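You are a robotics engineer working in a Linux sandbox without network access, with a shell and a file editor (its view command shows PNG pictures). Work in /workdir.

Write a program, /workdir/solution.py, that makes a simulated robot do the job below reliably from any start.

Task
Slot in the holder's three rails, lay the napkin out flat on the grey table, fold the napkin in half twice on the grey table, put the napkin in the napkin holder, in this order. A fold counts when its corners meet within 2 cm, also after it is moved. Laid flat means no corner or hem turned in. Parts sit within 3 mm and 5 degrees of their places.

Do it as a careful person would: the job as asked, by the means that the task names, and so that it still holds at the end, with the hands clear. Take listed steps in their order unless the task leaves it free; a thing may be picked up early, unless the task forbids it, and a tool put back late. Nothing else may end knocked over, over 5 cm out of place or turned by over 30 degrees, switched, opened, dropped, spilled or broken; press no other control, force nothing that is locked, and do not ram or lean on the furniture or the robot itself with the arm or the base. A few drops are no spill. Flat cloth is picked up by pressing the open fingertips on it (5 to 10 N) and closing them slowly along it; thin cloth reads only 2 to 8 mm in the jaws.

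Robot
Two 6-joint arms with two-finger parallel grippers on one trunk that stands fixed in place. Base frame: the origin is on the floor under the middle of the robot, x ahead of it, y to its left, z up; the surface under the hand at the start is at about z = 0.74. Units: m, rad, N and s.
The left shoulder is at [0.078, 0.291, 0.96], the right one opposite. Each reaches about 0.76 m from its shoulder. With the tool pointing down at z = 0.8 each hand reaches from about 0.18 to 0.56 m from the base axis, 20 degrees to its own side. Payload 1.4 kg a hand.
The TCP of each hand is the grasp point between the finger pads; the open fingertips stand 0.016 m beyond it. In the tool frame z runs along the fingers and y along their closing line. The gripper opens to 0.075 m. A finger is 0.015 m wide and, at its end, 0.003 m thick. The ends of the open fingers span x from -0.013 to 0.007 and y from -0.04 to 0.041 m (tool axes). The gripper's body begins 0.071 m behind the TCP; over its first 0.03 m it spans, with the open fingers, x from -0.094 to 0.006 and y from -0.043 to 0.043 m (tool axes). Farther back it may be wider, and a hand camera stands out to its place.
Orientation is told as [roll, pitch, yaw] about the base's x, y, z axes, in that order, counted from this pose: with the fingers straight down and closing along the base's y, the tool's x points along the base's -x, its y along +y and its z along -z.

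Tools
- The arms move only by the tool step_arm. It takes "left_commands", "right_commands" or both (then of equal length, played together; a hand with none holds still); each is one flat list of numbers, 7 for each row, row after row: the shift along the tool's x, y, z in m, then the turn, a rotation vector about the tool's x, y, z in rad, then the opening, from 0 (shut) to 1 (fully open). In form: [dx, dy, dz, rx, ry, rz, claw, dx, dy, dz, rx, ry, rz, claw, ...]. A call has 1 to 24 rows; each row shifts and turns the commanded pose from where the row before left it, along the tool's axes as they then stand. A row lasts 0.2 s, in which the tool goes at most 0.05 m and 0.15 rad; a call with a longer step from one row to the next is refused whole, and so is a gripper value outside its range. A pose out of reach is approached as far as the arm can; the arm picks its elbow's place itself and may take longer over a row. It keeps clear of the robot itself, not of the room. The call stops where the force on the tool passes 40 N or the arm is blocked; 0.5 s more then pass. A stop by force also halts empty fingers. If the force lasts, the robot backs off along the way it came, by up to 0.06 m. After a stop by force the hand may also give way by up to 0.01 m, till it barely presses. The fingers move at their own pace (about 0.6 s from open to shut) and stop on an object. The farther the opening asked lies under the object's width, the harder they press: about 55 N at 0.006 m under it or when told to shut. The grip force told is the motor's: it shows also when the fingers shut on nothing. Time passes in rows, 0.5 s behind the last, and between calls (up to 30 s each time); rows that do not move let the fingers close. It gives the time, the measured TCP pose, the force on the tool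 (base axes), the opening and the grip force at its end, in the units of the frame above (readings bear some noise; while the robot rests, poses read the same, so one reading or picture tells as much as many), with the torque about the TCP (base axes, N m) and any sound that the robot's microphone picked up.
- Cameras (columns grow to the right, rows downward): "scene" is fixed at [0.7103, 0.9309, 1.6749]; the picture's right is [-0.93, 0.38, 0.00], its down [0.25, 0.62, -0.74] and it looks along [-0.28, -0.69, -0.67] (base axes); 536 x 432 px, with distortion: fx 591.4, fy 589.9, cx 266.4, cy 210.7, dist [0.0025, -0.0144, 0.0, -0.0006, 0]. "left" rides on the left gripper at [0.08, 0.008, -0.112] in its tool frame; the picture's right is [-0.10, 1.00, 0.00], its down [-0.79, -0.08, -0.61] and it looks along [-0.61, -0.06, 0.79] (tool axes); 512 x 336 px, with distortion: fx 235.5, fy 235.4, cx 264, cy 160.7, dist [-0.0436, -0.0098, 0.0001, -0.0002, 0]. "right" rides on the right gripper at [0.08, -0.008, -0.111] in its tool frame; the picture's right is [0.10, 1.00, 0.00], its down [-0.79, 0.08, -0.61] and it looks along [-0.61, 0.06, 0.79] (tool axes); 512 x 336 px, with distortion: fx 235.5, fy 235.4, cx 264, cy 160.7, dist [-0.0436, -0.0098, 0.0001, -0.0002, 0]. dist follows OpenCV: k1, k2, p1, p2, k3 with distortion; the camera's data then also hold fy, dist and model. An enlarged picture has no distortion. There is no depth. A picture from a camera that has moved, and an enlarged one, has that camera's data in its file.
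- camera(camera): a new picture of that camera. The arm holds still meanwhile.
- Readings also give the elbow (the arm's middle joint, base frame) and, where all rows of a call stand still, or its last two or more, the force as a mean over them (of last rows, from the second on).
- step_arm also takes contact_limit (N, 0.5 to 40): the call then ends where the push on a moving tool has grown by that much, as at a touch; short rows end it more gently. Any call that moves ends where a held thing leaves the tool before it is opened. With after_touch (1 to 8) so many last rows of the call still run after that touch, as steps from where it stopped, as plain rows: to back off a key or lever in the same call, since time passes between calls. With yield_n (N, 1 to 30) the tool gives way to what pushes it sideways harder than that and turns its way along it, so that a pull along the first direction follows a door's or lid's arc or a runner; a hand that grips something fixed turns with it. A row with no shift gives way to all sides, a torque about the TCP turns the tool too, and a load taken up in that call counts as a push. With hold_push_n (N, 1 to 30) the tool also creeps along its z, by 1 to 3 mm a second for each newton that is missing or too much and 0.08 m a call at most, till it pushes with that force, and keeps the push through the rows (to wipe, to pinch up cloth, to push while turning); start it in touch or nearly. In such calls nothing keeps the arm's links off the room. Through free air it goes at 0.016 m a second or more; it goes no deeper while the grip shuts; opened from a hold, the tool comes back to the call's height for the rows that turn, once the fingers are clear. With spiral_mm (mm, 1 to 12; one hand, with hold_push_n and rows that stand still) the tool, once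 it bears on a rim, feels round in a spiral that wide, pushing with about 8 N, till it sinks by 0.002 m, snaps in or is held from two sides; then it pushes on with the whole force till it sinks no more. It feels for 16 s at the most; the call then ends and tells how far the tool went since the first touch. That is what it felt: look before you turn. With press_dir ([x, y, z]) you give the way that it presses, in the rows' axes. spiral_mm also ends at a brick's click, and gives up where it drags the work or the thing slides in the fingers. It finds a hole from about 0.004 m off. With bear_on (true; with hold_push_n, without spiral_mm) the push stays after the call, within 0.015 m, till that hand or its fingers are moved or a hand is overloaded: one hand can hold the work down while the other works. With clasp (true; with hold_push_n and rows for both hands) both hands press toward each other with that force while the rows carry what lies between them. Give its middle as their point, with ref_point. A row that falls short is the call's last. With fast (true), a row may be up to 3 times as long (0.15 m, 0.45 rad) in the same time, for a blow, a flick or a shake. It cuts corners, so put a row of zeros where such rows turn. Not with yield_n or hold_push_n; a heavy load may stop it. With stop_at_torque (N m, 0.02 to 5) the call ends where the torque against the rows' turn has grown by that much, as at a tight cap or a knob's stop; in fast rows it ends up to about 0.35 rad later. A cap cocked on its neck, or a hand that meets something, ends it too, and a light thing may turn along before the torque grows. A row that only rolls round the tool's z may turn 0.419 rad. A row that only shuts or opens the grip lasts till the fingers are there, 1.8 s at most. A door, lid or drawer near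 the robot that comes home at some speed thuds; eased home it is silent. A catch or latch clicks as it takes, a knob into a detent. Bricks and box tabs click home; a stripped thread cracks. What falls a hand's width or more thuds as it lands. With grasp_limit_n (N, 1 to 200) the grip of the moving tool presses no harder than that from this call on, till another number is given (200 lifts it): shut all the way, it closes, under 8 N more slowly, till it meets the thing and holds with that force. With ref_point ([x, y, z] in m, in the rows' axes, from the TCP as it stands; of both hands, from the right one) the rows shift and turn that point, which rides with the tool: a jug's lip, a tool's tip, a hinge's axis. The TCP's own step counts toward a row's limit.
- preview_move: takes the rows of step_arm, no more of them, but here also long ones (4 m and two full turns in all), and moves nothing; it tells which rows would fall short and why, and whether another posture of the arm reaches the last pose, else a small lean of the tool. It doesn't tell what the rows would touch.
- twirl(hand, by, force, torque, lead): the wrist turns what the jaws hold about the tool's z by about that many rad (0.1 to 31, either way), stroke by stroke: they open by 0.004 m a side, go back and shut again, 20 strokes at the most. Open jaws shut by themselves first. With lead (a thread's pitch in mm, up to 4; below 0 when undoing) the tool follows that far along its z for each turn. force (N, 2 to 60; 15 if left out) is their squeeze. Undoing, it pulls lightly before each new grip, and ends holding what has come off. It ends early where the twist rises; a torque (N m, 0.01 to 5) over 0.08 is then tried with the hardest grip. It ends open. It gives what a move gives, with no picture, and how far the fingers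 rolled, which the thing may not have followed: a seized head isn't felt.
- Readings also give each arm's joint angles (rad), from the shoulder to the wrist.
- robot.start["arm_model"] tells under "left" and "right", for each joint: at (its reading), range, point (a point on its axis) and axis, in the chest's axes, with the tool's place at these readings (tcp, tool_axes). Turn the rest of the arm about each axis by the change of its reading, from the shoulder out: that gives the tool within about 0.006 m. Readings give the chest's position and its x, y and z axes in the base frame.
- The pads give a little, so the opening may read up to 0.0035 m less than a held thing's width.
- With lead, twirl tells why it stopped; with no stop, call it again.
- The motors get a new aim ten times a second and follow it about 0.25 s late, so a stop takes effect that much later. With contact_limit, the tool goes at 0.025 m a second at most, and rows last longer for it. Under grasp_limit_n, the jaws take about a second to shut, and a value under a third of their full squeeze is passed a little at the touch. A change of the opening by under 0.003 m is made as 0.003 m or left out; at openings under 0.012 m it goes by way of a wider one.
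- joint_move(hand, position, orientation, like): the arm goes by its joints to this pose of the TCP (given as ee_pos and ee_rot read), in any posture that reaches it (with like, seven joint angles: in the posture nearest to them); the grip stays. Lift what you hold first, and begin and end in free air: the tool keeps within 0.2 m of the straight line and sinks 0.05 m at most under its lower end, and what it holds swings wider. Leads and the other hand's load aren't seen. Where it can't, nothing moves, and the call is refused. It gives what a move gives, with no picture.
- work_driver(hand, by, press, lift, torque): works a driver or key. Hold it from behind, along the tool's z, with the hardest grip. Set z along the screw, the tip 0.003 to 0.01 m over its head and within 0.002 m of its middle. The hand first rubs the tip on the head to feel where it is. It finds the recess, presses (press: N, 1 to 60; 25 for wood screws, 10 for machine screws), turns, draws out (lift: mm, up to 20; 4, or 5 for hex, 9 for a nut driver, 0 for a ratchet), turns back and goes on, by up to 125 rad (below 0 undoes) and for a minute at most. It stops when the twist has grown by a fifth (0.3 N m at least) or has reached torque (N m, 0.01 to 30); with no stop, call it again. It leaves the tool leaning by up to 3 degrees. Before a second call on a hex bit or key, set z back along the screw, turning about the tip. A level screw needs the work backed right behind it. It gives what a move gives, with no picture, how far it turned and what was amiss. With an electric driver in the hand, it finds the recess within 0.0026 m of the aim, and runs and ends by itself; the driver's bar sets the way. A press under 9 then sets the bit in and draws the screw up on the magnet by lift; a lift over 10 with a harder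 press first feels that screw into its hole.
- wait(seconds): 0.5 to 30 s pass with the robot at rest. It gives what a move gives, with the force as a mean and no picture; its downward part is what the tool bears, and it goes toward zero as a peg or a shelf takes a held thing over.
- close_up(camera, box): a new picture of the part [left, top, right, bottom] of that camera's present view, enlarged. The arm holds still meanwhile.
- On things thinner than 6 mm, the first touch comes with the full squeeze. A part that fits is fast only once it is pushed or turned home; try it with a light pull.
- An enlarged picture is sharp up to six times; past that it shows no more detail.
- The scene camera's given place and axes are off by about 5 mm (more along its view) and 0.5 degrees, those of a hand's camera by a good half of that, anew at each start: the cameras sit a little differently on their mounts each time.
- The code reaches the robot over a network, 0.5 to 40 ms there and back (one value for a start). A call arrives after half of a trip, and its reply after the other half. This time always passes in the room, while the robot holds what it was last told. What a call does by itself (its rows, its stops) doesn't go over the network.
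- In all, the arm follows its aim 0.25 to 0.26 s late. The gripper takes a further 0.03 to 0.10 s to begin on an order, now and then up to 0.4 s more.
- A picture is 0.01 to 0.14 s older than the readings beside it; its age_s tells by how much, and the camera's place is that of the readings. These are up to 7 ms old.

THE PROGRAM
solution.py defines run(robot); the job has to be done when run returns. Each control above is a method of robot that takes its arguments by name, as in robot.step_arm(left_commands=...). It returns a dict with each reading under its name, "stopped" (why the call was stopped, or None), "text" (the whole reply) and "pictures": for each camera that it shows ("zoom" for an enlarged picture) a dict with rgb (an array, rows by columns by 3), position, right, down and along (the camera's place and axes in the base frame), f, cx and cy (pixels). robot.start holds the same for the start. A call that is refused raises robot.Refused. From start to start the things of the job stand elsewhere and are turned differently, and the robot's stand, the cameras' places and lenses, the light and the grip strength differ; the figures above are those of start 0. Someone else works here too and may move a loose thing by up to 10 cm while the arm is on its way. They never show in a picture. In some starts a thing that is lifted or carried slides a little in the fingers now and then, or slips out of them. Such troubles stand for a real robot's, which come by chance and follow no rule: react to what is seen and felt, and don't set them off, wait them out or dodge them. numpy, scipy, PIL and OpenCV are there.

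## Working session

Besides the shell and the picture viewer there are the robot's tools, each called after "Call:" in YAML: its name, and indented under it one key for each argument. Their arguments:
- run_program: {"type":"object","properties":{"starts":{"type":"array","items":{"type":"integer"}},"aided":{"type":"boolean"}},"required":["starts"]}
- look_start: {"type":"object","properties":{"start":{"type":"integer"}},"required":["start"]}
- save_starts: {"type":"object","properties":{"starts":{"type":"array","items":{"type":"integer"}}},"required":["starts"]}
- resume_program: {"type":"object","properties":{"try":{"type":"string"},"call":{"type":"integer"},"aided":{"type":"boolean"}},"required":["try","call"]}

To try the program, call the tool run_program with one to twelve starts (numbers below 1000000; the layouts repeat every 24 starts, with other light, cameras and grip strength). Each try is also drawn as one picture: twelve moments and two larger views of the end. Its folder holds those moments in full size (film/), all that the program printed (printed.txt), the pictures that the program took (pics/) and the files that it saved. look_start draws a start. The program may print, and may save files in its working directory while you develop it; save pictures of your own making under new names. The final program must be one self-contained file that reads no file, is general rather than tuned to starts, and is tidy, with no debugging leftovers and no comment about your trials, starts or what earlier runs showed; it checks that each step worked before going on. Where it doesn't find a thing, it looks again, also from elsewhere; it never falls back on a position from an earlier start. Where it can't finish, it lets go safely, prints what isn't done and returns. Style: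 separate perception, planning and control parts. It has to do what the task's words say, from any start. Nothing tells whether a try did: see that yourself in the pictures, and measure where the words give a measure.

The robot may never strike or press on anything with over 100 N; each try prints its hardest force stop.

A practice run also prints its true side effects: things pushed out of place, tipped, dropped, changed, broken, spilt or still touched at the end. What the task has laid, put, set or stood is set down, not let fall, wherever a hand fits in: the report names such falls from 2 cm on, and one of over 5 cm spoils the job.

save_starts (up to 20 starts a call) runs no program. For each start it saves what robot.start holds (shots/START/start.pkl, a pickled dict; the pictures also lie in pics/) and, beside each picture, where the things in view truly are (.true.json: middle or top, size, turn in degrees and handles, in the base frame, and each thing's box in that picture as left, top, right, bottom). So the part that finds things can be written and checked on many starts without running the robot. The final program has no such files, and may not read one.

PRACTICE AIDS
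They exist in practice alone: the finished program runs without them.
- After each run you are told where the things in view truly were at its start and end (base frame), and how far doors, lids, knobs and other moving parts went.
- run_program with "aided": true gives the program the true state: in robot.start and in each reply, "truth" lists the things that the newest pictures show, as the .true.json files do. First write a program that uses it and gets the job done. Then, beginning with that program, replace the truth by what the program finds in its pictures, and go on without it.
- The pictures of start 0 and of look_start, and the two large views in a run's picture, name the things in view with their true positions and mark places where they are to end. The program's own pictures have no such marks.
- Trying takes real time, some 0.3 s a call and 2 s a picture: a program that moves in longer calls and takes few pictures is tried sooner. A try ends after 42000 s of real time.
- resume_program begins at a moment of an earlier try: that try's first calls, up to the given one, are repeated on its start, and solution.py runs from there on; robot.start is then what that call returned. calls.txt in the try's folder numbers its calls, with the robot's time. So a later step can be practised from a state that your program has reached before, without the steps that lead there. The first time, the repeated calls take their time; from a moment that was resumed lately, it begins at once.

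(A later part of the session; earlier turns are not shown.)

```bash
cd /workdir && cat parts/p74* parts/p72*
```

```text
class Spreader:
    """Lays the napkin out flat: takes two corners, lets it hang from them and draws it down on the table.

    A pinched hem keeps a curl toward its underside, and lands open only when that side comes up. So the hems are taken
    in turn, and every other round turns the napkin over."""

    HANG, FREE = 0.32, NAPKIN_SIDE - Grip.CREST - 0.031
    FULL_SPAN = 0.285
    ACROSS = direction(np.pi / 2)
    ROUNDS = 40

    def __init__(self, bench, shun=()):
        self.bench, self.rig, self.hands = bench, bench.rig, ClothHands(bench)
        self.shun, self.turn_over, self.slides = list(shun), False, 0

    def lay_flat(self):
        """Gives the napkin as a sheet, once it lies flat."""
        bench, best, stale, stacked = self.bench, 0.0, 0, bool(self.shun)
        for _ in range(self.ROUNDS):
            DEV['round'] = _  #DEV
            sheet = bench.check_sheet(Pose(self.middle), SPREAD)
            if sheet is not None:
                checkpoint(bench, f'flat_{DEV["calls"]}')  #DEV
                return sheet
            DEV['tag'] = f'survey{_}'  #DEV
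            napkin = bench.survey(self.middle)
            checkpoint(bench, f'round_{DEV["calls"]}')  #DEV
            if napkin is None or not napkin.found:
                raise Halt("the napkin was not found")
            share = napkin.area / NAPKIN_SIDE ** 2
            best, stale = (share, 0) if share > best + 0.04 else (best, stale + 1)
            log(f'AREA {share:.2f}')  #DEV
            afresh = stale > (5 if best < 0.75 else 11)
            self.try_once(napkin, Grip.NARROW if share < 0.62 and (stale % 2 or stacked) else Grip.WIDE, afresh)
            best, stacked = best * (not afresh), stacked and self.slides > 0
            stale -= self.slides > 0
        raise Halt("the napkin is not laid out flat")

    @property
    def near(self):
        """How far ahead the near hem is to lie, for the left hand to reach the far one."""
        x, y, _ = self.bench.holder.p
        return max(np.interp(y, (0.15, 0.2), (0.22, 0.245)), x - TABLE_BEFORE + 0.008)

    @property
    def middle(self):
        return self.place(self.near + NAPKIN_SIDE / 2, 0.0)

    def place(self, x, height, width=NAPKIN_SIDE):
        """The middle of a hem that lies across the table, beside the holder."""
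        return np.array([x, min(self.bench.holder.p[1] - BASE_HALF - 0.04, 0.04) - max(width, NAPKIN_SIDE) / 2, TABLE_Z + height])

    def aim(self, grips):
        """Hovers over the grips and finds their tips again from close by. Tells whether the cloth is still there."""
        self.bench.travel({grip.arm: hovering(grip.pose) for grip in grips}, JAW_TRAVEL)
        DEV['tag'] = 'hover'  #DEV
        for grip in grips:
            sight = Sight(self.rig.look(grip.arm.name))
            region = np.linalg.norm(TABLE_CHART.points(TABLE_Z) - grip.point, axis=-1) < 0.06
            near = [corner for corner in sight.corners(region)
                    if norm(corner.point - grip.corner.point) < 0.04 and corner.inward @ grip.corner.inward > 0.6]
            corner = min(near, key=lambda c: c.flaw + 50 * norm(c.point - grip.corner.point), default=None)
            if corner is not None and corner.flaw < 3.5:
                log('  re-aim', grip.arm.name, ((corner.point - grip.corner.point) * 1000).round(), f'{grip.corner.flaw:.1f} -> {corner.flaw:.1f}')  #DEV
                corner.flaw = min(corner.flaw, grip.corner.flaw)
                grip.corner = corner
            if not grip.place(sight.cloth | ~sight.known & region, self.bench.holder):
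                return False
        return True

    def take(self, grips):
        """Pinches the cloth at the grips. Gives those that hold it."""
        empty = grips
        for tilt in (0.0, 0.02, -0.02):
            if not empty or not self.aim(empty):
                break
            arms = self.hands.pinch({grip.arm: tilted(grip.pose, tilt) for grip in empty}, grips[0].opening,
                                    [grip.arm for grip in empty if grip.corner.flaw < 1.8])
            empty = [grip for grip in empty if grip.arm in arms]
        return [grip for grip in grips if grip not in empty]

    def tow(self, arm):
        """Lets the napkin hang from one hand and lays it down across the table."""
        first, last = self.place(0.42, self.HANG) + 0.1 * self.ACROSS, self.place(0.42, 0.015) - 0.2 * self.ACROSS
        if arm is self.rig.left:
            first[1], last[1] = max(last[1], -0.22), first[1] + 0.03
        yaw = np.clip(tool_yaw(arm.goal), *np.sort([-1.6 * arm.side, 0.6 * arm.side]))
        self.rig.go(arm, arm.goal.shifted(max(0.0, TABLE_Z + 0.1 - arm.tip[2]) * UP))
        self.bench.rest([self.rig.other(arm)])
        self.bench.travel({arm: carry_pose(first, yaw)})
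        self.rig.go(arm, carry_pose(last, yaw), speed=0.03)
        self.hands.let_go([arm], 0.04)

    def hang(self, grips, top):
        """Lifts both grips till the hem hangs across at top, and draws it taut. Gives the hands' yaws and span."""
        rig, hands = self.rig, self.hands
        begin = {grip.arm: tool_yaw(grip.pose) for grip in grips}
        yaws = {grip.arm: begin[grip.arm] + wrap(-grip.arm.side * np.pi / 2 - heading(grip.hem)) for grip in grips}
        line, middle = rig.left.tip - rig.right.tip, at_height((rig.left.tip + rig.right.tip) / 2, TABLE_Z + 0.12)
        span = min(norm(line) - 0.005, 0.33)
        rig.move({arm: Way(arm.goal.shifted(0.08 * UP)) for arm in yaws},
                 *[hands.abreast({arm: begin[arm] + part * (yaws[arm] - begin[arm]) for arm in yaws}, middle + part * (top - middle),
                                 direction(heading(line) + part * wrap(np.pi / 2 - heading(line))), span + part * max(0.0, 0.18 - span))
                   for part in (0.25, 0.5, 0.75, 1.0)], speed=0.03)
        span = hands.stretch(yaws, top, self.ACROSS, max(span, 0.18), 0.4)
        zoom(rig, 'z-hang', top - 0.15 * UP, 0.2); log(f'HANG span {span:.3f} yaws {np.round(list(yaws.values()), 2)}')  #DEV
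        return yaws, span

    def draw_down(self, yaws, span, stations):
        """Takes both hands through stations of x, height and tilt. Tells whether they still hold the napkin."""
        if len(self.hands.holding()) == 2:
            self.rig.move(*[self.hands.abreast(yaws, self.place(x, height, span + 0.025), self.ACROSS, span, tilt)
                            for x, height, tilt in stations], speed=0.025, free=False)
        return len(self.hands.holding()) == 2

    def lay(self, grips, sense):
        """Draws the hanging napkin down on the table, away from the robot (sense 1) or toward it (-1).

        Gives where each hand landed, or None if one lost it."""
        if sense > 0:
            first, last, tilt = 0.205, self.near + self.FREE, 0.0
        else:
            first, last, tilt = self.near + 0.41, self.near + NAPKIN_SIDE - self.FREE - 0.03 * self.turn_over, 0.8
        yaws, span = self.hang(grips, self.place(first + 0.08 * sense, self.HANG))
        touched = (last - sense * (self.FREE - 0.03), self.FREE - 0.015, 0.7 * tilt)
        stations = [(first, self.FREE + 0.04, tilt), (first, self.FREE + 0.02, tilt), *np.linspace(touched, (last, 0.012, 0.45 * sense), 5)]
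        if not self.draw_down(yaws, span, stations):
            return None
        ends, ahead = {arm: at_height(arm.tip, TABLE_Z) for arm in yaws}, sense * direction(0.0)
        poses = {arm: pinch_pose(arm, end + 0.04 * ahead, yaws[arm], 0.14, self.bench.holder)[0] for arm, end in ends.items()}
        if self.turn_over or None in poses.values() or not self.FULL_SPAN < span < NAPKIN_SIDE:
            log('  let go', [p is None for p in poses.values()])  #DEV
            self.hands.let_go(list(yaws))
        else:
            DEV['peep'] = 'judge' in DEV; peep(self.rig, 'landed', yaws); log('FIX')  #DEV
            self.hands.draw_out({arm: pose.shifted(-0.035 * ahead) for arm, pose in poses.items()}, ahead)
            DEV['peep'] = False  #DEV
        return ends

    def try_once(self, napkin, opening, afresh):
        """Takes the napkin up and lays it down again; afresh, by one corner alone. Slides it nearer first where that pays."""
        bench, holder = self.bench, self.bench.holder
        hems = [] if afresh else likely_hems(napkin, self.shun)
        cost, grips = choose_grips(napkin, hems, bench.arms, holder, opening)
        log('  hems', [(round(c, 1), a.point[:2].round(2).tolist(), b.point[:2].round(2).tolist()) for c, a, b in hems[:3]], round(cost, 1))  #DEV
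        if hems and cost > hems[0][0] + 1.2 and self.slides < 2:
            motion = bring_within_reach(napkin, *hems[0][1:], holder)
            if self.hands.slide(napkin.spots(unit(motion @ napkin.centre - napkin.centre)), motion):
                self.shun, self.slides = [(motion @ place, cost) for place, cost in self.shun], self.slides + 1
                return
        grips, self.slides = grips or choose_tow(napkin, bench.arms, holder, opening, self.shun), 0
        if not grips:
            raise Halt("the napkin lies out of reach")
        sense = 1 if len(grips) == 2 and trails_near(grips, napkin) != self.turn_over else -1
        if 'toward' in DEV and len(grips) == 2: sense, self.turn_over = -1, bool(trails_near(grips, napkin))  #DEV
        log('GRIPS', [(g.corner.point[:2].round(3).tolist(), round(g.corner.flaw, 1), round(float(g.cost), 2)) for g in grips], f"{'away' if sense > 0 else 'toward'}{'f' * self.turn_over}{'n' * (opening < .05)}{'*' * (len(grips) == 2 and hold_hem(grips))}:{corner_ids(grips)}")  #DEV
        bench.rest([self.rig.other(grips[0].arm)] if len(grips) == 1 else [])
        held = self.take(grips)
        if len(held) < len(grips) and (not held or napkin.area > 0.4 * NAPKIN_SIDE ** 2):
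            log('TAKE failed')  #DEV
            for grip in held:
                self.hands.unpinch([grip.arm], opening)
            self.shun += [(grip.corner.point, 1.5) for grip in grips if grip not in held]
            return
        ends = self.lay(held, sense) if len(held) == 2 else None
        if ends is not None:
            self.shun, self.turn_over = [(end + [0.03 * sense, 0.0, 0.0], 2.0) for end in ends.values()], not self.turn_over
            return
        for arm in self.hands.holding():
            log('TOW')  #DEV
            self.tow(arm)
        self.shun, self.turn_over = [], False


# =============================================================================
# The job: handling cloth
# =============================================================================

def tilted(pose, angle):
    """The pose with one finger lowered and the other raised."""
    return pose.turned(angle * unit(np.cross(pose.R[:, 1], UP)), pose @ FINGERTIP)


class ClothHands:
    """Pinches, lifts and lays the napkin."""

    PRESS = 8.0
    HOLDS = 0.0006

    def __init__(self, bench):
        self.bench, self.rig = bench, bench.rig

    def holding(self):
        return [arm for arm in self.bench.arms if arm.opening == 0 and arm.width > self.HOLDS]

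    def touch_down(self, poses):
        """Lowers the fingertips from just over the table onto it. Gives the poses at the height where they stand."""
        for depth in (0.006, 0.014):
            down = {arm: Way(pose.shifted(-depth * UP)) for arm, pose in poses.items()
                    if depth < 0.01 or arm.miss[2] > -0.003}
            if down and not self.rig.move(down, speed=0.006, free=False):
                break
        for arm in poses:
            arm.stay()
        return {arm: tip_pose(arm.tip, pose.R) for arm, pose in poses.items()}

    def rock(self, standing, on_table=()):
        """Presses the standing fingertips down, and rocks them till both bear."""
        self.rig.move(*[{arm: Way(tilted(pose, 0.01 * part), push=-self.PRESS * UP) for arm, pose in standing.items()}
                        for part in (1.0, 1.1, -1.0, -1.1, 0.0, 0.1)], speed=0.05, free=False)
        for arm in standing:
            log('  pressed', arm.name, ((arm.tip - standing[arm] @ FINGERTIP) * 1000).round(1), 'tilt %.1f' % np.degrees(arm.pose.R[2, 1]))  #DEV
            if arm in on_table:
                self.bench.calibration.add_touch(arm, TABLE_Z + 0.001)
            arm.stay()
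            arm.lead[:3] = 0.0

    def pinch(self, poses, opening, on_table=(), within=np.inf):
        """Presses the open fingertips on the cloth, within so much of their places, and shuts them. Gives the arms that hold none."""
        rig = self.rig
        if not rig.move({arm: Way(pose.shifted(0.015 * UP), opening) for arm, pose in poses.items()}, speed=0.025, settle=0.002):
            self.withdraw(poses)
            return list(poses)
        standing = self.touch_down(poses)
        slips = {arm: at_height(standing[arm].p - pose.p, 0.0) for arm, pose in poses.items()}
        log('  slips', {a.name: (s @ poses[a].R[:, 1] * 1000).round(1) for a, s in slips.items()})  #DEV
        if any(abs(slips[arm] @ pose.R[:, 1]) > within for arm, pose in poses.items()):
            rig.move({arm: Way(arm.goal.shifted(0.012 * UP)) for arm in poses}, speed=0.012)
            rig.move({arm: Way(pose.shifted(0.015 * UP - slips[arm])) for arm, pose in poses.items()}, speed=0.025, settle=0.002)
            standing = self.touch_down({arm: pose.shifted(-slips[arm]) for arm, pose in poses.items()})
            log('  slips', {a.name: ((standing[a].p - p.p) @ p.R[:, 1] * 1000).round(1) for a, p in poses.items()})  #DEV
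        self.rock(standing, on_table)
        ends = {arm: arm.goal for arm in poses}
        for press in self.PRESS * np.array([0.9, 0.4, 0.1, -0.1]):
            done = rig.move({arm: Way(end, 0.0, -press * UP) for arm, end in ends.items()},
                            *[{arm: Way(push=-(press - less) * UP) for arm in poses} for less in (0.4, 0.8)],
                            speed=0.009, free=False)
            if done and all(arm.squeeze > 30 or arm.width < self.HOLDS for arm in poses):
                break
        rig.move({arm: Way(arm.goal.shifted(0.012 * UP)) for arm in poses}, speed=0.012)
        peep(rig, 'shut', poses)  #DEV
        log('  widths', {a.name: a.width for a in poses}, opening)  #DEV
        return [arm for arm in poses if arm not in self.holding()]

    def unpinch(self, arms, opening):
        """Undoes a pinch: the fingertips press the cloth flat again as they open."""
        self.rig.move({arm: Way(arm.goal.shifted(-0.012 * UP), push=-4.0 * UP) for arm in arms},
                      {arm: Way(opening=opening, push=-4.2 * UP) for arm in arms}, speed=0.009, free=False)
        self.withdraw(arms)

    def withdraw(self, arms):
        for arm in arms:
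            arm.stay()
        self.rig.move({arm: Way(arm.goal.shifted(0.015 * UP)) for arm in arms},
                      {arm: Way(backed_off(arm.goal.shifted(0.04 * UP), 0.04)) for arm in arms}, speed=0.025)

    def let_go(self, arms, opening=0.04):
        self.rig.move({arm: Way(arm.goal.shifted(0.001 * UP), opening) for arm in arms},
                      *[{arm: Way(arm.goal.shifted(rise * UP)) for arm in arms} for rise in (0.002, 0.004)], speed=0.025)
        self.withdraw(arms)

    def put_down(self):
        """Lowers what the hands still hold to the table, and lets go of it."""
        arms = self.holding()
        if arms:
            drop = min(arm.tip[2] - TABLE_Z - 0.01 - 0.02 * abs(arm.pose.R[2, 1]) for arm in arms)
            low = {arm: arm.goal.shifted(-drop * UP) for arm in arms}
            self.rig.move({arm: Way(pose) for arm, pose in low.items()}, speed=0.015, free=False)
            self.rig.move({arm: Way(opening=0.04) for arm in arms}, {arm: Way(backed_off(arm.goal, 0.07)) for arm in arms}, speed=0.015, free=False)

    def draw_out(self, poses, ahead):
        """Sets pinches down at these poses and opens them under pressure, so that the finger ahead draws the pleat flat."""
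        rig = self.rig
        rig.move({arm: Way(pose.shifted(0.006 * UP)) for arm, pose in poses.items()}, speed=0.012, free=False)
        standing = self.touch_down(poses)
        peep(rig, 'stood', poses)  #DEV
        rig.move(*[{arm: Way(pose.turned(0.03 * np.cross(UP, ahead), pose @ FINGERTIP).shifted(opening / 2 * ahead), opening, pull * ahead - 5 * UP)
                    for arm, pose in standing.items()} for opening, pull in ((0.0, 1.5), (0.05, 2.0))], speed=0.009, free=False)
        peep(rig, 'half', poses); log('  drawn', {a.name: ((a.tip - p @ FINGERTIP) @ ahead * 1000).round(1).item() for a, p in standing.items()})  #DEV
        self.rock({arm: tip_pose(arm.tip, pose.R) for arm, pose in poses.items()})
        rig.move({arm: Way(arm.goal.shifted(0.01 * ahead), JAW_TRAVEL, -0.8 * self.PRESS * UP) for arm in poses}, speed=0.009, free=False)
        peep(rig, 'drawn', poses)  #DEV
        self.withdraw(poses)

    def slide(self, spots, motion):
        """Presses the open fingertips on one of these spots, and slides the cloth by a motion. Tells whether a hand could."""
        plan = plan_slide(self.bench.arms, spots, motion, self.bench.holder)
        log('SLIDE', plan and (plan[0].name, (plan[1][0] @ FINGERTIP).round(3), (plan[1][-1] @ FINGERTIP).round(3), round(motion.yaw, 2)))  #DEV
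        if plan is None:
            return False
        arm, poses = plan
        self.bench.rest([self.rig.other(arm)])
        self.press_along({arm: poses})
        return True

    def press_along(self, paths):
        """Presses the open fingertips on the cloth, and takes it along through each arm's poses."""
        firsts = {arm: poses[0] for arm, poses in paths.items()}
        self.bench.travel({arm: hovering(pose) for arm, pose in firsts.items()}, 0.065)
        self.rig.move({arm: Way(pose.shifted(0.015 * UP)) for arm, pose in firsts.items()}, speed=0.025, settle=0.003)
        self.rock(self.touch_down(firsts))
        slips = {arm: arm.tip - pose @ FINGERTIP for arm, pose in firsts.items()}
        for poses in list(zip(*paths.values()))[1:]:
            self.rig.move({arm: Way(pose.shifted(slips[arm]), push=-6.0 * UP) for arm, pose in zip(paths, poses)}, speed=0.012, free=False)
            if len(paths) > 1: zoom(self.rig, 'z-comb', at_height(poses[0].p + poses[1].p, 2 * TABLE_Z) / 2, .25); DEV['tag'] = 'comb'; self.rig.look('left')  #DEV
        self.withdraw(paths)

    @staticmethod
    def abreast(yaws, middle, across, span, tilt=0.0):
        """The leg that holds the hands so far apart about a middle; across points to the left hand.

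        tilt leans the fingers away from the robot. They lean toward each other as the span and the arms' reach need it."""
        leg = {}
        for arm, yaw in yaws.items():
            tip = middle + arm.side * span / 2 * across
            lean = np.clip(max(4 * (0.28 - span), 9 * (norm((tip - arm.chain.base)[:2]) - 0.485)), 0.0, 0.6)
            leg[arm] = Way(tip_pose(tip, rot(-tilt * across) @ tool_axes(yaw, -arm.side * lean * across)))
        return leg

    def stretch(self, yaws, middle, across, span, most):
        """Draws the hands apart till the cloth between them is taut. Gives that span."""
        left, right = self.rig.left, self.rig.right
        reached = (left.tip - right.tip) @ across
        while span < most and len(self.holding()) == 2:
            span, before = min(span + 0.015, most), reached
            self.rig.move(self.abreast(yaws, middle, across, span), speed=0.015, free=False)
            reached = (left.tip - right.tip) @ across
            log(f'  stretch {span:.3f} reached {reached:.3f}', left.width, right.width)  #DEV
            if reached < span - 0.014 or reached < min(span - 0.006, before + 0.008):
                return reached - 0.004
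        return span
```

```bash
cd /workdir && cat parts/p44* parts/p42* parts/p00* parts/p05*; cat sv.py
```

```text
# =============================================================================
# Planning: where to take the napkin
# =============================================================================

class Grip:
    """A pinch of cloth next to a tip of its outline. It raises a pleat along the hem that runs most nearly toward `toward`.

    Wide jaws take all layers, narrow ones often just the uppermost."""

    WIDE, NARROW, CREST = 0.068, 0.046, 0.046

    def __init__(self, arm, corner, toward, opening):
        self.arm, self.corner, self.toward, self.opening = arm, corner, toward, opening
        self.pose, self.cost = None, np.inf

    @property
    def point(self):
        return self.pose @ FINGERTIP

    @property
    def at_corner(self):
        return self.corner.flaw < 2.6

    @property
    def hem(self):
        return max(self.corner.hems, key=lambda hem: hem @ self.toward) if self.at_corner else self.toward

    def plan(self, cloth, holder, lean=0.0):
        """Finds how the hand can stand at the tip, and where. Tells whether it can."""
        point = at_height(self.corner.point + 0.06 * self.corner.inward - 0.028 * self.hem, TABLE_Z)
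        self.pose, self.cost = pinch_pose(self.arm, point, heading(self.hem), 1.6, holder, lean)
        if self.cost > 0.6:
            pose, cost = pinch_pose(self.arm, point, heading(-self.hem), 0.55, holder, -lean)
            if cost + 0.3 < self.cost:
                self.pose, self.cost = pose, cost + 0.3
        return self.pose is not None and self.place(cloth, holder)

    def place(self, cloth, holder, margin=0.006):
        """Shifts the pinch to the place nearest to the tip that has both fingers on the cloth. Tells whether there is one."""
        tip, closing = self.corner.point, self.pose.R[:, 1]
        inset = self.CREST - margin if self.at_corner else self.opening / 2 + 0.003
        pads = np.array([side * inset * closing + s * unit(np.cross(closing, UP)) for side in (-1, 1) for s in (-0.006, 0.006)])
        shifts = Chart((-0.07, -0.07), (0.07, 0.07), 0.002).points(0.0).reshape(-1, 3)
        depth = ndimage.distance_transform_edt(cloth) * TABLE_CHART.cell
        index = TABLE_CHART.index((tip + shifts)[:, None] + pads)
        fits = ndimage.map_coordinates(depth, np.moveaxis(index, -1, 0), order=1).min(axis=1) > margin
        fits &= np.abs(holder.inverse() @ ((tip + shifts)[:, None] + pads))[..., :2].max(axis=-1).min(axis=1) > BASE_HALF + 0.012
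        fits &= ((tip + shifts)[:, None] + pads)[..., 0].min(axis=1) > holder.p[0] - TABLE_BEFORE + 0.005
        if not fits.any():
            return False
        point = at_height(tip + shifts[fits][np.linalg.norm(shifts[fits], axis=1).argmin()], TABLE_Z)
        pose = tip_pose(point, self.pose.R)
        if not can_pinch(self.arm, pose, holder):
            pose = pinch_pose(self.arm, point, tool_yaw(pose), 0.27, holder)[0]
        self.pose = self.pose if pose is None else pose
        return pose is not None


def backed_off(pose, back=0.09):
    return pose.shifted(-back * pose.R[:, 2])


def hovering(pose):
    return pose.shifted(0.08 * UP)


def grip_choices(napkin):
    """The corner-like tips, and the outermost points all round."""
    choices = [corner for corner in napkin.corners if corner.flaw < 3.5]
    for angle in np.arange(0, 2 * np.pi, np.pi / 8):
        tip = napkin.points[(napkin.points @ direction(angle)).argmax()]
        if all(norm(tip - other.point) > 0.03 for other in choices):
            inward = unit(napkin.points[np.linalg.norm(napkin.points - tip, axis=1) < 0.04].mean(axis=0) - tip)
            choices.append(Corner(tip, inward, (rot(0.7 * UP) @ inward, rot(-0.7 * UP) @ inward), 4.5))
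    return choices


def hem_side(napkin, one, two):
    """The direction, square to the line between two tips, in which less cloth lies beyond it, and how far that reaches."""
    normal = unit(np.cross(two.point - one.point, UP))
    return min(((sign * normal, ((napkin.points - one.point) @ (sign * normal)).max()) for sign in (1, -1)), key=lambda side: side[1])


def tip_cost(corner, shun):
    """Small for a tip that looks like one of the napkin's own corners. shun lists places, each with a cost of its own."""
    return 2.25 * np.log(np.clip(corner.flaw, 0.8, 4.5)) + sum(cost for place, cost in shun if norm(corner.point - place) < 0.06)


def likely_hems(napkin, shun):
    """Pairs of tips, the left one first, each with a cost that is small if they may well be the corners of one hem."""
    pairs, share = [], napkin.area / NAPKIN_SIDE ** 2
    for one, two in itertools.combinations(sorted(grip_choices(napkin), key=lambda corner: -corner.point[1]), 2):
        spare = norm(two.point - one.point) - NAPKIN_SIDE
        if spare > -0.18:
            cost = share * (47 * hem_side(napkin, one, two)[1] + 36 * max(0.0, -spare)) + 66 * np.clip(spare - 0.01, 0.0, 0.1)
            pairs.append((cost + tip_cost(one, shun) + tip_cost(two, shun) + 3 * share * unit(two.point - one.point)[1], one, two))
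    return sorted(pairs, key=lambda pair: pair[0])


def choose_grips(napkin, hems, arms, holder, opening):
    """The cost of the likeliest of these hems that the hands reach, and a grip for each hand on it. None if they reach none."""
    best = (np.inf, None)
    for cost, one, two in hems[:12]:
        line, outer = unit(two.point - one.point), hem_side(napkin, one, two)[0]
        if cost > best[0] or line[1] > -0.1:
            continue
        grips = [Grip(arm, corner, unit(arm.side * line + 0.35 * outer * (corner.flaw < 2.6)), opening) for arm, corner in zip(arms, (one, two))]
        for lean in (0.0, 0.3, 0.6):
            if not all(grip.plan(napkin.mask, holder, lean) for grip in grips):
                break
            if clearance({grip.arm: grip.pose for grip in grips}) > 0.035:
                best = min(best, (cost + sum(2 * max(0.0, grip.cost - 0.4) for grip in grips), grips), key=lambda pair: pair[0])
                break
    return best


def bring_within_reach(napkin, one, two, holder):
    """The motion of the napkin on the table that sets these two tips abreast before the hands, beside the holder."""
    turn = Pose().turned(np.clip(wrap(np.pi / 2 - heading(one.point - two.point)), -0.8, 0.8) * UP, napkin.centre)
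    tips, points = turn @ np.array([one.point, two.point]), turn @ napkin.points
    ahead = max(np.clip(tips[:, 0].mean(), 0.32, 0.47) - tips[:, 0].mean(), holder.p[0] - TABLE_BEFORE - 0.03 - points[:, 0].min())
    aside = min(-0.06 - tips[:, 1].mean(), holder.p[1] - BASE_HALF - 0.03 - points[:, 1].max())
    return turn.shifted([ahead, aside, 0.0])


def plan_slide(arms, spots, motion, holder):
    """An arm, and its poses that take one of these spots along with a motion. None if no arm can."""
    for spot in spots:
        frames = [Pose(spot).toward(motion @ Pose(spot), part) for part in (0.0, 0.33, 0.67, 1.0)]
        for arm in sorted(arms, key=lambda arm: norm(frames[1].p + frames[2].p - 2 * arm.chain.base)):
            for turn in (0.0, 0.5, -0.5, 1.0, -1.0, 1.5, -1.5):
                yaw = heading(outward(arm, frames[1].p)) - motion.yaw / 2 + turn
                poses = [pinch_pose(arm, frame.p, yaw + frame.yaw, 0.0, holder)[0] for frame in frames]
                if None not in poses:
                    return arm, poses
    return None


def plan_comb(arms, napkin, holder):
    """Both arms' poses that slide the napkin's near hem over the table's edge, and back. None if they can't."""
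    edge, (near, far) = holder.p[0] - TABLE_BEFORE, np.percentile(napkin.points[:, 0], (2, 98))
    tuck = np.clip(NAPKIN_SIDE - (far - near), 0.04, 0.06)
    turn, push = max(edge + 0.015, 0.19), near - edge + tuck + 0.05
    xs = turn + np.array([push, push / 2, 0.0, 0.001, push / 2, push + tuck / 2])
    paths = {arm: [pinch_pose(arm, [x, napkin.centre[1] + 0.1 * arm.side, TABLE_Z], 0.0, 0.0, holder)[0] for x in xs] for arm in arms}
    log('COMB', (xs * 1000).round(), round(near, 3), round(far, 3), [None in poses for poses in paths.values()])  #DEV
    return None if any(None in poses for poses in paths.values()) else paths


def trails_near(grips, napkin):
    """Whether the napkin lies on the robot's side of the hands, once these stand abreast."""
    return np.cross(grips[1].point - grips[0].point, napkin.centre - grips[0].point)[2] < 0


def choose_tow(napkin, arms, holder, opening, shun):
    """A grip for one hand, on the likeliest corner that it reaches, in a list that is empty if there is none."""
    for corner in sorted(grip_choices(napkin), key=lambda corner: tip_cost(corner, shun)):
        for arm in sorted(arms, key=lambda arm: norm((corner.point - arm.chain.base)[:2])):
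            grip = Grip(arm, corner, outward(arm, corner.point), opening)
            if grip.plan(napkin.mask, holder):
                return [grip]
    return []


def tip_pose(tip, axes):
    """The tool's pose that has its fingertips at this point."""
    return Pose(np.asarray(tip, float) - axes @ FINGERTIP, axes)


def outward(arm, point):
    return direction(heading(np.asarray(point) - arm.chain.base))


def carry_pose(tip, yaw, lean=0.0):
    """The fingers leaning by so much about their closing line, away from the camera's side."""
    return tip_pose(tip, tool_axes(yaw, lean * direction(yaw)))


def arms_apart(joints):
    """The gap between two arms at these joint angles."""
    return balls_apart(*(arm.chain.body(q) for arm, q in joints.items()))


def clearance(poses):
    return arms_apart({arm: arm.chain.solve(pose)[0] for arm, pose in poses.items()})


def route_clearance(joints, stages):
    """The least gap between the arms, or one and the stand, on swings through stages of joint angles."""
    gaps = []
    for stage in stages:
        for part in np.linspace(0.1, 1, 10):
            now = {arm: q + part * (stage.get(arm, q) - q) for arm, q in joints.items()}
            gaps += [arms_apart(now)] + [arm.chain.off_stand(now[arm]) + 0.013 for arm in stage]
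        joints = {**joints, **stage}
    return min(gaps)


def plan_route(joints, goals, idle):
    """Stages of poses that take the arms from these joint angles to their goals, clear of the robot. Idle arms may make way."""
    singly = [{arm: pose} for arm, pose in goals.items()]
    aside = {arm: rest_pose(arm) for arm in joints if arm in goals or arm in idle}
    halfway = {arm: arm.chain.forward((joints[arm] + arm.chain.solve(pose)[0]) / 2) for arm, pose in goals.items()}
    routes = [[goals], singly, singly[::-1]]
    routes += [[{arm: pose.shifted([out, 0.0, 0.0]) for arm, pose in halfway.items()}, goals] for out in (0.05, 0.1)]
    routes += [[{arm: pose}, goals] for arm, pose in aside.items()] + [[aside, goals]]
    best = (-np.inf, None)
    for route in routes:
        gap = route_clearance(joints, [{arm: arm.chain.solve(pose)[0] for arm, pose in stage.items()} for stage in route])
        best = (gap, route) if gap > best[0] + 0.003 else best
        if gap > 0.025:
            break
    if best[0] < .025 or best[1] is not routes[0]: log(f'  ROUTE gap {best[0]:.3f}', [i for i, r in enumerate(routes) if r is best[1]], [[a.name for a in s] for s in best[1]])  #DEV
    return best[1]


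def off_holder(arm, q, holder):
    """How far the hand, but for its fingertips, keeps from the holder."""
    balls = np.delete(arm.chain.body(q)[9:], 8, axis=0)
    return min(off_box(balls, holder, (BASE_HALF, BASE_HALF, POST_TOP)), balls_apart(balls, np.c_[holder @ PEARLS, [0.011] * 4]))


def can_hold(arm, pose):
    """Whether the arm reaches this pose clear of the stand."""
    q, reached = arm.chain.solve(pose)
    return reached and arm.chain.off_stand(q) > 0.018


def arching(begin, end, part, up):
    """The pose that has gone part of the way from one pose to another, and up of the way in height."""
    pose = begin.toward(end, part)
    return Pose(at_height(pose.p, begin.toward(end, up).p[2]), pose.R)


def can_pinch(arm, pose, holder):
    """Whether the arm reaches this low pose with something to spare, clear of the stand and the holder."""
    wrist = pose @ [-0.044, 0.0, -0.185] - arm.chain.base
    if norm(wrist[:2]) > 0.55 or abs(wrap(tool_yaw(pose) - heading(wrist))) > 2.0:
        return False
    q, reached = arm.chain.solve(pose.shifted(0.008 * outward(arm, pose.p)))
    return reached and arm.chain.off_stand(q) > 0.022 and off_holder(arm, q, holder) > 0.003


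def pinch_pose(arm, point, yaw, swerve, holder, lean=0.0):
    """A reachable pose with both fingertips level at this point, turned from yaw by swerve at most, and its cost.

    It leans by lean or more, if it can."""
    turns = np.arange(-int(swerve / 0.13), int(swerve / 0.13) + 1) * 0.13
    for cost, turn, lean in sorted((abs(turn) + 0.8 * abs(part - lean), turn, part) for turn in turns
                                   for part in np.arange(-6, 7) * 0.1):
        pose = carry_pose(point, yaw + turn, lean)
        if can_pinch(arm, pose, holder):
            return pose, cost
    return None, np.inf


def view_pose(arm, target, yaw, height, slant=0.31):
    """A reachable pose from which the arm's camera, about so high, sees the target clear of the fingers."""
    sight = unit([-0.3, 0.0, 0.95])
    for back in np.arange(0.0, 0.4, 0.03):
        for lift in (height, height - 0.03, height - 0.06):
            eye = target + lift * (UP - slant * direction(yaw)) - back * outward(arm, target)
            eye[0] = max(eye[0], NEAREST_X)
            axes = tool_axes(yaw)
            turn = np.cross(axes @ sight, unit(target - eye))
            axes = rot(unit(turn) * np.arcsin(norm(turn))) @ axes
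            pose = Pose(eye - axes @ arm.mount.p, axes)
            q, reached = arm.chain.solve(pose)
            if reached and pose.p[0] > NEAREST_X and pose.p[2] > TABLE_Z + 0.1 and arm.chain.off_stand(q) > 0.02:
                return pose
    return None


def rest_pose(arm, swing=0.0):
    """A pose out of the way, with the arm swung so much farther to its side."""
    return carry_pose([0.29 + 0.1 * swing ** 2, 0.42 * arm.side, 0.94 - 0.025 * swing], 0.0).turned(swing * arm.side * UP, arm.chain.base)


def out_of_sight(arm, eye, points):
    """The rest pose in which the arm hides the fewest of these points from the eye."""
    rays = (points - eye) / np.linalg.norm(points - eye, axis=1, keepdims=True)

    def hidden(pose):
        balls = arm.chain.body(arm.chain.solve(pose)[0])
        return (np.linalg.norm(np.cross(rays[:, None], balls[:, :3] - eye), axis=-1) < balls[:, 3] + 0.025).any(axis=1).sum()

    return min((rest_pose(arm, swing) for swing in (0.0, 0.3, 0.6, 0.9, 1.2)), key=hidden)


def tool_yaw(pose):
    """The yaw that tool_axes takes for this pose, lean aside."""
    lean = np.cross(-UP, pose.R[:, 2])
    upright = rot(-unit(lean) * np.arccos(np.clip(-pose.R[2, 2], -1, 1))) @ pose.R
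    return heading(-upright[:, 0])
"""Builds the napkin holder, spreads the napkin, folds it twice and puts it in the holder."""

import copy
import itertools

import cv2
import numpy as np
from scipy import ndimage
from scipy.spatial.transform import Rotation

HANDS = ("left", "right")
TABLE_Z, TABLE_BEFORE = 0.74, 0.29
NEAREST_X = 0.21
STAND_FRONT, STAND_Z, STAND_HALF = 0.16, 0.82, 0.03

# The holder, measured from the middle of its underside.
BASE_HALF, BASE_TOP = 0.127, 0.008
MIRROR_HALF = 0.104
POST_AT, POST_HALF, POST_TOP = 0.115, 0.010, 0.038
CHEEK_TOP = 0.0275
PEARL_Z, PEARL_RADIUS = 0.0445, 0.007
PEARLS = np.array([[x, y, PEARL_Z] for x in (-POST_AT, POST_AT) for y in (-POST_AT, POST_AT)])

RAIL_LENGTH, RAIL_WIDTH, RAIL_HEIGHT = 0.208, 0.012, 0.024
RAIL_HALF = np.array([RAIL_LENGTH, RAIL_WIDTH, RAIL_HEIGHT]) / 2
LYING_HALF = RAIL_HALF[[0, 2, 1]]
DEBUG = {}  #DEV

JAW_TRAVEL = 0.075
FINGERTIP = np.array([-0.003, 0.0, 0.016])
FINGER_SHAPE = ((0.005, 0, 0.016), (0.005, 0.003, 0.016), (-0.010, 0, 0.016), (0.015, 0.016, -0.05),
                (0.017, 0.019, -0.069), (-0.05, 0, -0.069), (0.0, 0.019, -0.075))

NAPKIN_SIDE = 0.33
SPREAD, HALVED, QUARTERED = (NAPKIN_SIDE / np.array(parts) for parts in ((2, 2), (2, 4), (4, 4)))
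import sys, os, time, pickle  #DEV
np.set_printoptions(precision=4, suppress=True, linewidth=190)  #DEV
DEV = dict(pics=[], t0=time.time(), file=None, truth=None, tag='')  #DEV
def log(*a):  #DEV
    if DEV['file'] is None: DEV['file'] = open('log.txt', 'a', buffering=1) if '/runs/' in os.getcwd() else sys.stdout  #DEV
    print(*a, file=DEV['file'])  #DEV
def record(rig, camera, picture, reply, view):  #DEV
    watch()  #DEV
    DEV['truth'] = reply.get('truth', DEV['truth']); n = len(DEV['pics']); DEV['pics'].append(n)  #DEV
    os.makedirs('rec', exist_ok=True)  #DEV
    pic = dict(picture); pic['rgb'] = cv2.imencode('.png', picture['rgb'][..., ::-1])[1]  #DEV
    pickle.dump(dict(pic=pic, cam=camera, tag=DEV['tag'], grey=rig.grey[camera], truth=reply.get('truth'), fingers=np.packbits(view.fingers), cal=(view.pose.p, view.pose.R), tools={h: (a.pose.p, a.pose.R) for h, a in rig.arms.items()}, qs={h: a.q for h, a in rig.arms.items()}, lead={h: a.lead for h, a in rig.arms.items()}, lag={h: a.aim_q - a.q for h, a in rig.arms.items()}, r={k: v for k, v in rig.reply.items() if k not in ('pictures', 'text', 'truth')}), open(f'rec/{n:03d}.pkl', 'wb'))  #DEV
    log(f'  pic {n} {camera} {DEV["tag"]}')  #DEV
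def trace(rig, chunks):  #DEV
    watch()  #DEV
    for l in rig.reply['text'].splitlines():  #DEV
        if not l.startswith(('left_', 'right_', 'time_s', 'chest', 'left joints allow', 'right joints allow', 'truth', 'stops so far')): log('    TEXT', l[:300])  #DEV
    for a, c in chunks.items(): log(f"    t={rig.reply['time_s']:.1f} real={time.time()-DEV['t0']:.0f} {a.name[0]} n={len(c)} tip={(a.tip*1000).round(1)} miss={(a.miss*1000).round(1)} rot={np.degrees(rotvec(a.goal.R@a.pose.R.T)).round(1)} lag={((a.aim_q-a.q)*1000).round(0)} F={rig.reply[a.name+'_wrist_force']} w={a.width} gf={a.squeeze} {rig.reply['stopped'] or ''}")  #DEV
def truth(name): return [t for t in DEV['truth'] if t['name'] == name]  #DEV
def start_number(): return int(os.getcwd().split('start')[-1].split('_')[0])  #DEV
DEV['limit'] = 1500  #DEV
def watch():  #DEV
    if '/runs/' in os.getcwd() and time.time() - DEV['t0'] > DEV['limit']: raise KeyboardInterrupt('watchdog')  #DEV
class Counted:  #DEV
    def __init__(s, robot, n=0): s.r = robot; s.start = robot.start; s.Refused = robot.Refused; DEV['calls'] = n  #DEV
    def __getattr__(s, k):  #DEV
        def f(**kw): r = getattr(s.r, k)(**kw); DEV['calls'] += 1; return r  #DEV
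        return f  #DEV
def checkpoint(b, name, **extra):  #DEV
    c = b.calibration; d = dict(start=b.rig.robot.start, calls=DEV['calls'], state=c.state, spread=c.spread, reply={k: v for k, v in b.rig.reply.items() if k != 'pictures'}, slotted=[(p.p, p.R) for p in b.slotted], extra=extra, arms={h: {k: getattr(a, k) for k in ('aim_q', 'goal_q', 'lead', 'push', 'opening', 'motors')} for h, a in b.rig.arms.items()})  #DEV
    pickle.dump(d, open(f'ck_{name}.pkl', 'wb')); log('CHECKPOINT', name, 'call', DEV['calls'])  #DEV
def restore(cls, robot, file):  #DEV
    DEV['t0'] = time.time(); d = pickle.load(open(file, 'rb')); r = Counted(robot, d['calls']); r.start = d['start']; b = cls(r)  #DEV
    b.calibration = c = Calibration(b.arms, Pose()); c.state, c.spread = d['state'], d['spread']; b.rig.read(d['reply']); b.slotted = [Pose(*p) for p in d['slotted']]  #DEV
    for h, a in b.rig.arms.items():  #DEV
        a.__dict__.update(d['arms'][h]); a.calibrate(c.state[c.part[a]][:6], c.state[c.part[a]][6:])  #DEV
    return b, d['extra']  #DEV
def napkin_truth(tag=''):  #DEV
    for t in (truth('napkin') if DEV['truth'] else [])[:1]:  #DEV
        oc = np.array(t['own_corners']); log('NAPKIN', tag, 'open', t['lies_open'], 'top', t['top_z'], (oc * 1000).round().astype(int).tolist(), 'sides', (np.linalg.norm(oc - np.roll(oc, 1, 0), axis=1) * 1000).round())  #DEV
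def rail_truth(rail, holder):  #DEV
    if not DEV['truth']: return  #DEV
    H = [t for t in truth('napkin holder') if 'centre' in t]; R = truth('rhinestone rail')  #DEV
    if not H or not R: return log('    truth: none')  #DEV
    H = flat_pose(at_height(H[0]['centre'], TABLE_Z), np.radians(H[0]['yaw'] + 90)); mine = holder.inverse() @ rail  #DEV
    t = min(R, key=lambda t: norm(H.inverse() @ t['centre'] - mine.p))  #DEV
    log('    truth: rail', ((H.inverse() @ t['centre']) * 1000).round(), 'yaw', t['yaw'], 'tilt', t['tilt'], t['foot_top_z'], 'believed', (mine.p * 1000).round(1), round(np.degrees(mine.yaw), 1), 'holder', H.p[:2], round(np.degrees(H.yaw)))  #DEV
def rails_truth():  #DEV
    H = [t for t in truth('napkin holder') if 'centre' in t] if DEV['truth'] else []  #DEV
    if not H: return None  #DEV
    H = flat_pose(at_height(H[0]['centre'], TABLE_Z), np.radians(H[0]['yaw'] + 90))  #DEV
    return [((H.inverse() @ t['centre']) * 1000).round().astype(int).tolist() + [t['tilt']] for t in truth('rhinestone rail')]  #DEV
def zoom(rig, tag, point, reach=.2): DEV['tag'] = tag; rig.zoom(np.array(point), reach); napkin_truth(tag)  #DEV
def corners_true(): t = truth('napkin') if DEV['truth'] else []; return np.array(t[0]['own_corners']) if t else None  #DEV
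def fold_truth(tag):  #DEV
    c = corners_true()  #DEV
    if c is not None: log(tag, 'xy gaps', np.sort(np.linalg.norm(c[:, None, :2] - c[None, :, :2], axis=-1)[np.triu_indices(4, 1)] * 1000).round())  #DEV
def peep(rig, tag, arms):  #DEV
    if DEV.get('peep') or not arms: DEV['tag'] = tag; [rig.look(c) for c in [a.name for a in arms] or ['scene']]  #DEV
def corner_ids(grips):  #DEV
    c = corners_true(); d = [np.linalg.norm((c - g.corner.point)[:, :2], axis=1) for g in grips] if c is not None else []  #DEV
    return ''.join(str(e.argmin()) if e.min() < .03 else 'abcd'[e.argmin()] if e.min() < .07 else '-' for e in d)  #DEV
def hold_hem(grips): return all(grip.at_corner and abs(wrap(tool_yaw(grip.pose) - heading(grip.hem), np.pi)) < 0.4 for grip in grips)  #DEV
def hem_shot(rig, frames, tag):  #DEV
    f = frames[rig.left]; zoom(rig, 'z-' + tag, f @ [.1, -.08, .03], .16); DEV['tag'] = tag  #DEV
    if corners_true() is not None: log('HEM', tag, rig.left.width, rig.right.width, (f.inverse() @ np.array([*corners_true(), rig.left.tip, rig.right.tip]) * 1000).round().astype(int).tolist())  #DEV
# python sv.py run cam tagprefix cols scale [crop l,t,r,b] [slice]
from lib import *
import re
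ims=[]; os.system('rm -f view/a.png')
for run in sum([sorted(glob.glob('runs/'+g)) for g in sys.argv[1].split(',')],[]):
  for cam in sys.argv[2].split(','):
    L=[m for m in re.findall(r'  pic (\d+) (\w+) (\S+)',open(run+'/log.txt').read()) if m[1]==cam and any(m[2].startswith(t) for t in sys.argv[3].split(','))]
    for n,c,t in eval('L[%s]'%(sys.argv[7] if len(sys.argv)>7 else ':')):
        d=pickle.load(open(f'{run}/rec/{int(n):03d}.pkl','rb')); im=cv2.imdecode(d['pic']['rgb'],1); sc=float(sys.argv[5])
        if c=='scene': im=cv2.resize(im,(512,412))[38:374]
        if len(sys.argv)>6 and sys.argv[6]!='-': l,t0,r,bm=eval(sys.argv[6]); im=im[t0:bm,l:r]
        im=cv2.resize(im,None,fx=sc,fy=sc,interpolation=cv2.INTER_AREA if sc<1 else cv2.INTER_CUBIC); text(im,f"{run.split('start')[-1]}:{n} {t}"); ims.append(im)
grid(ims,'view/a.png',int(sys.argv[4])); print(len(ims))
```

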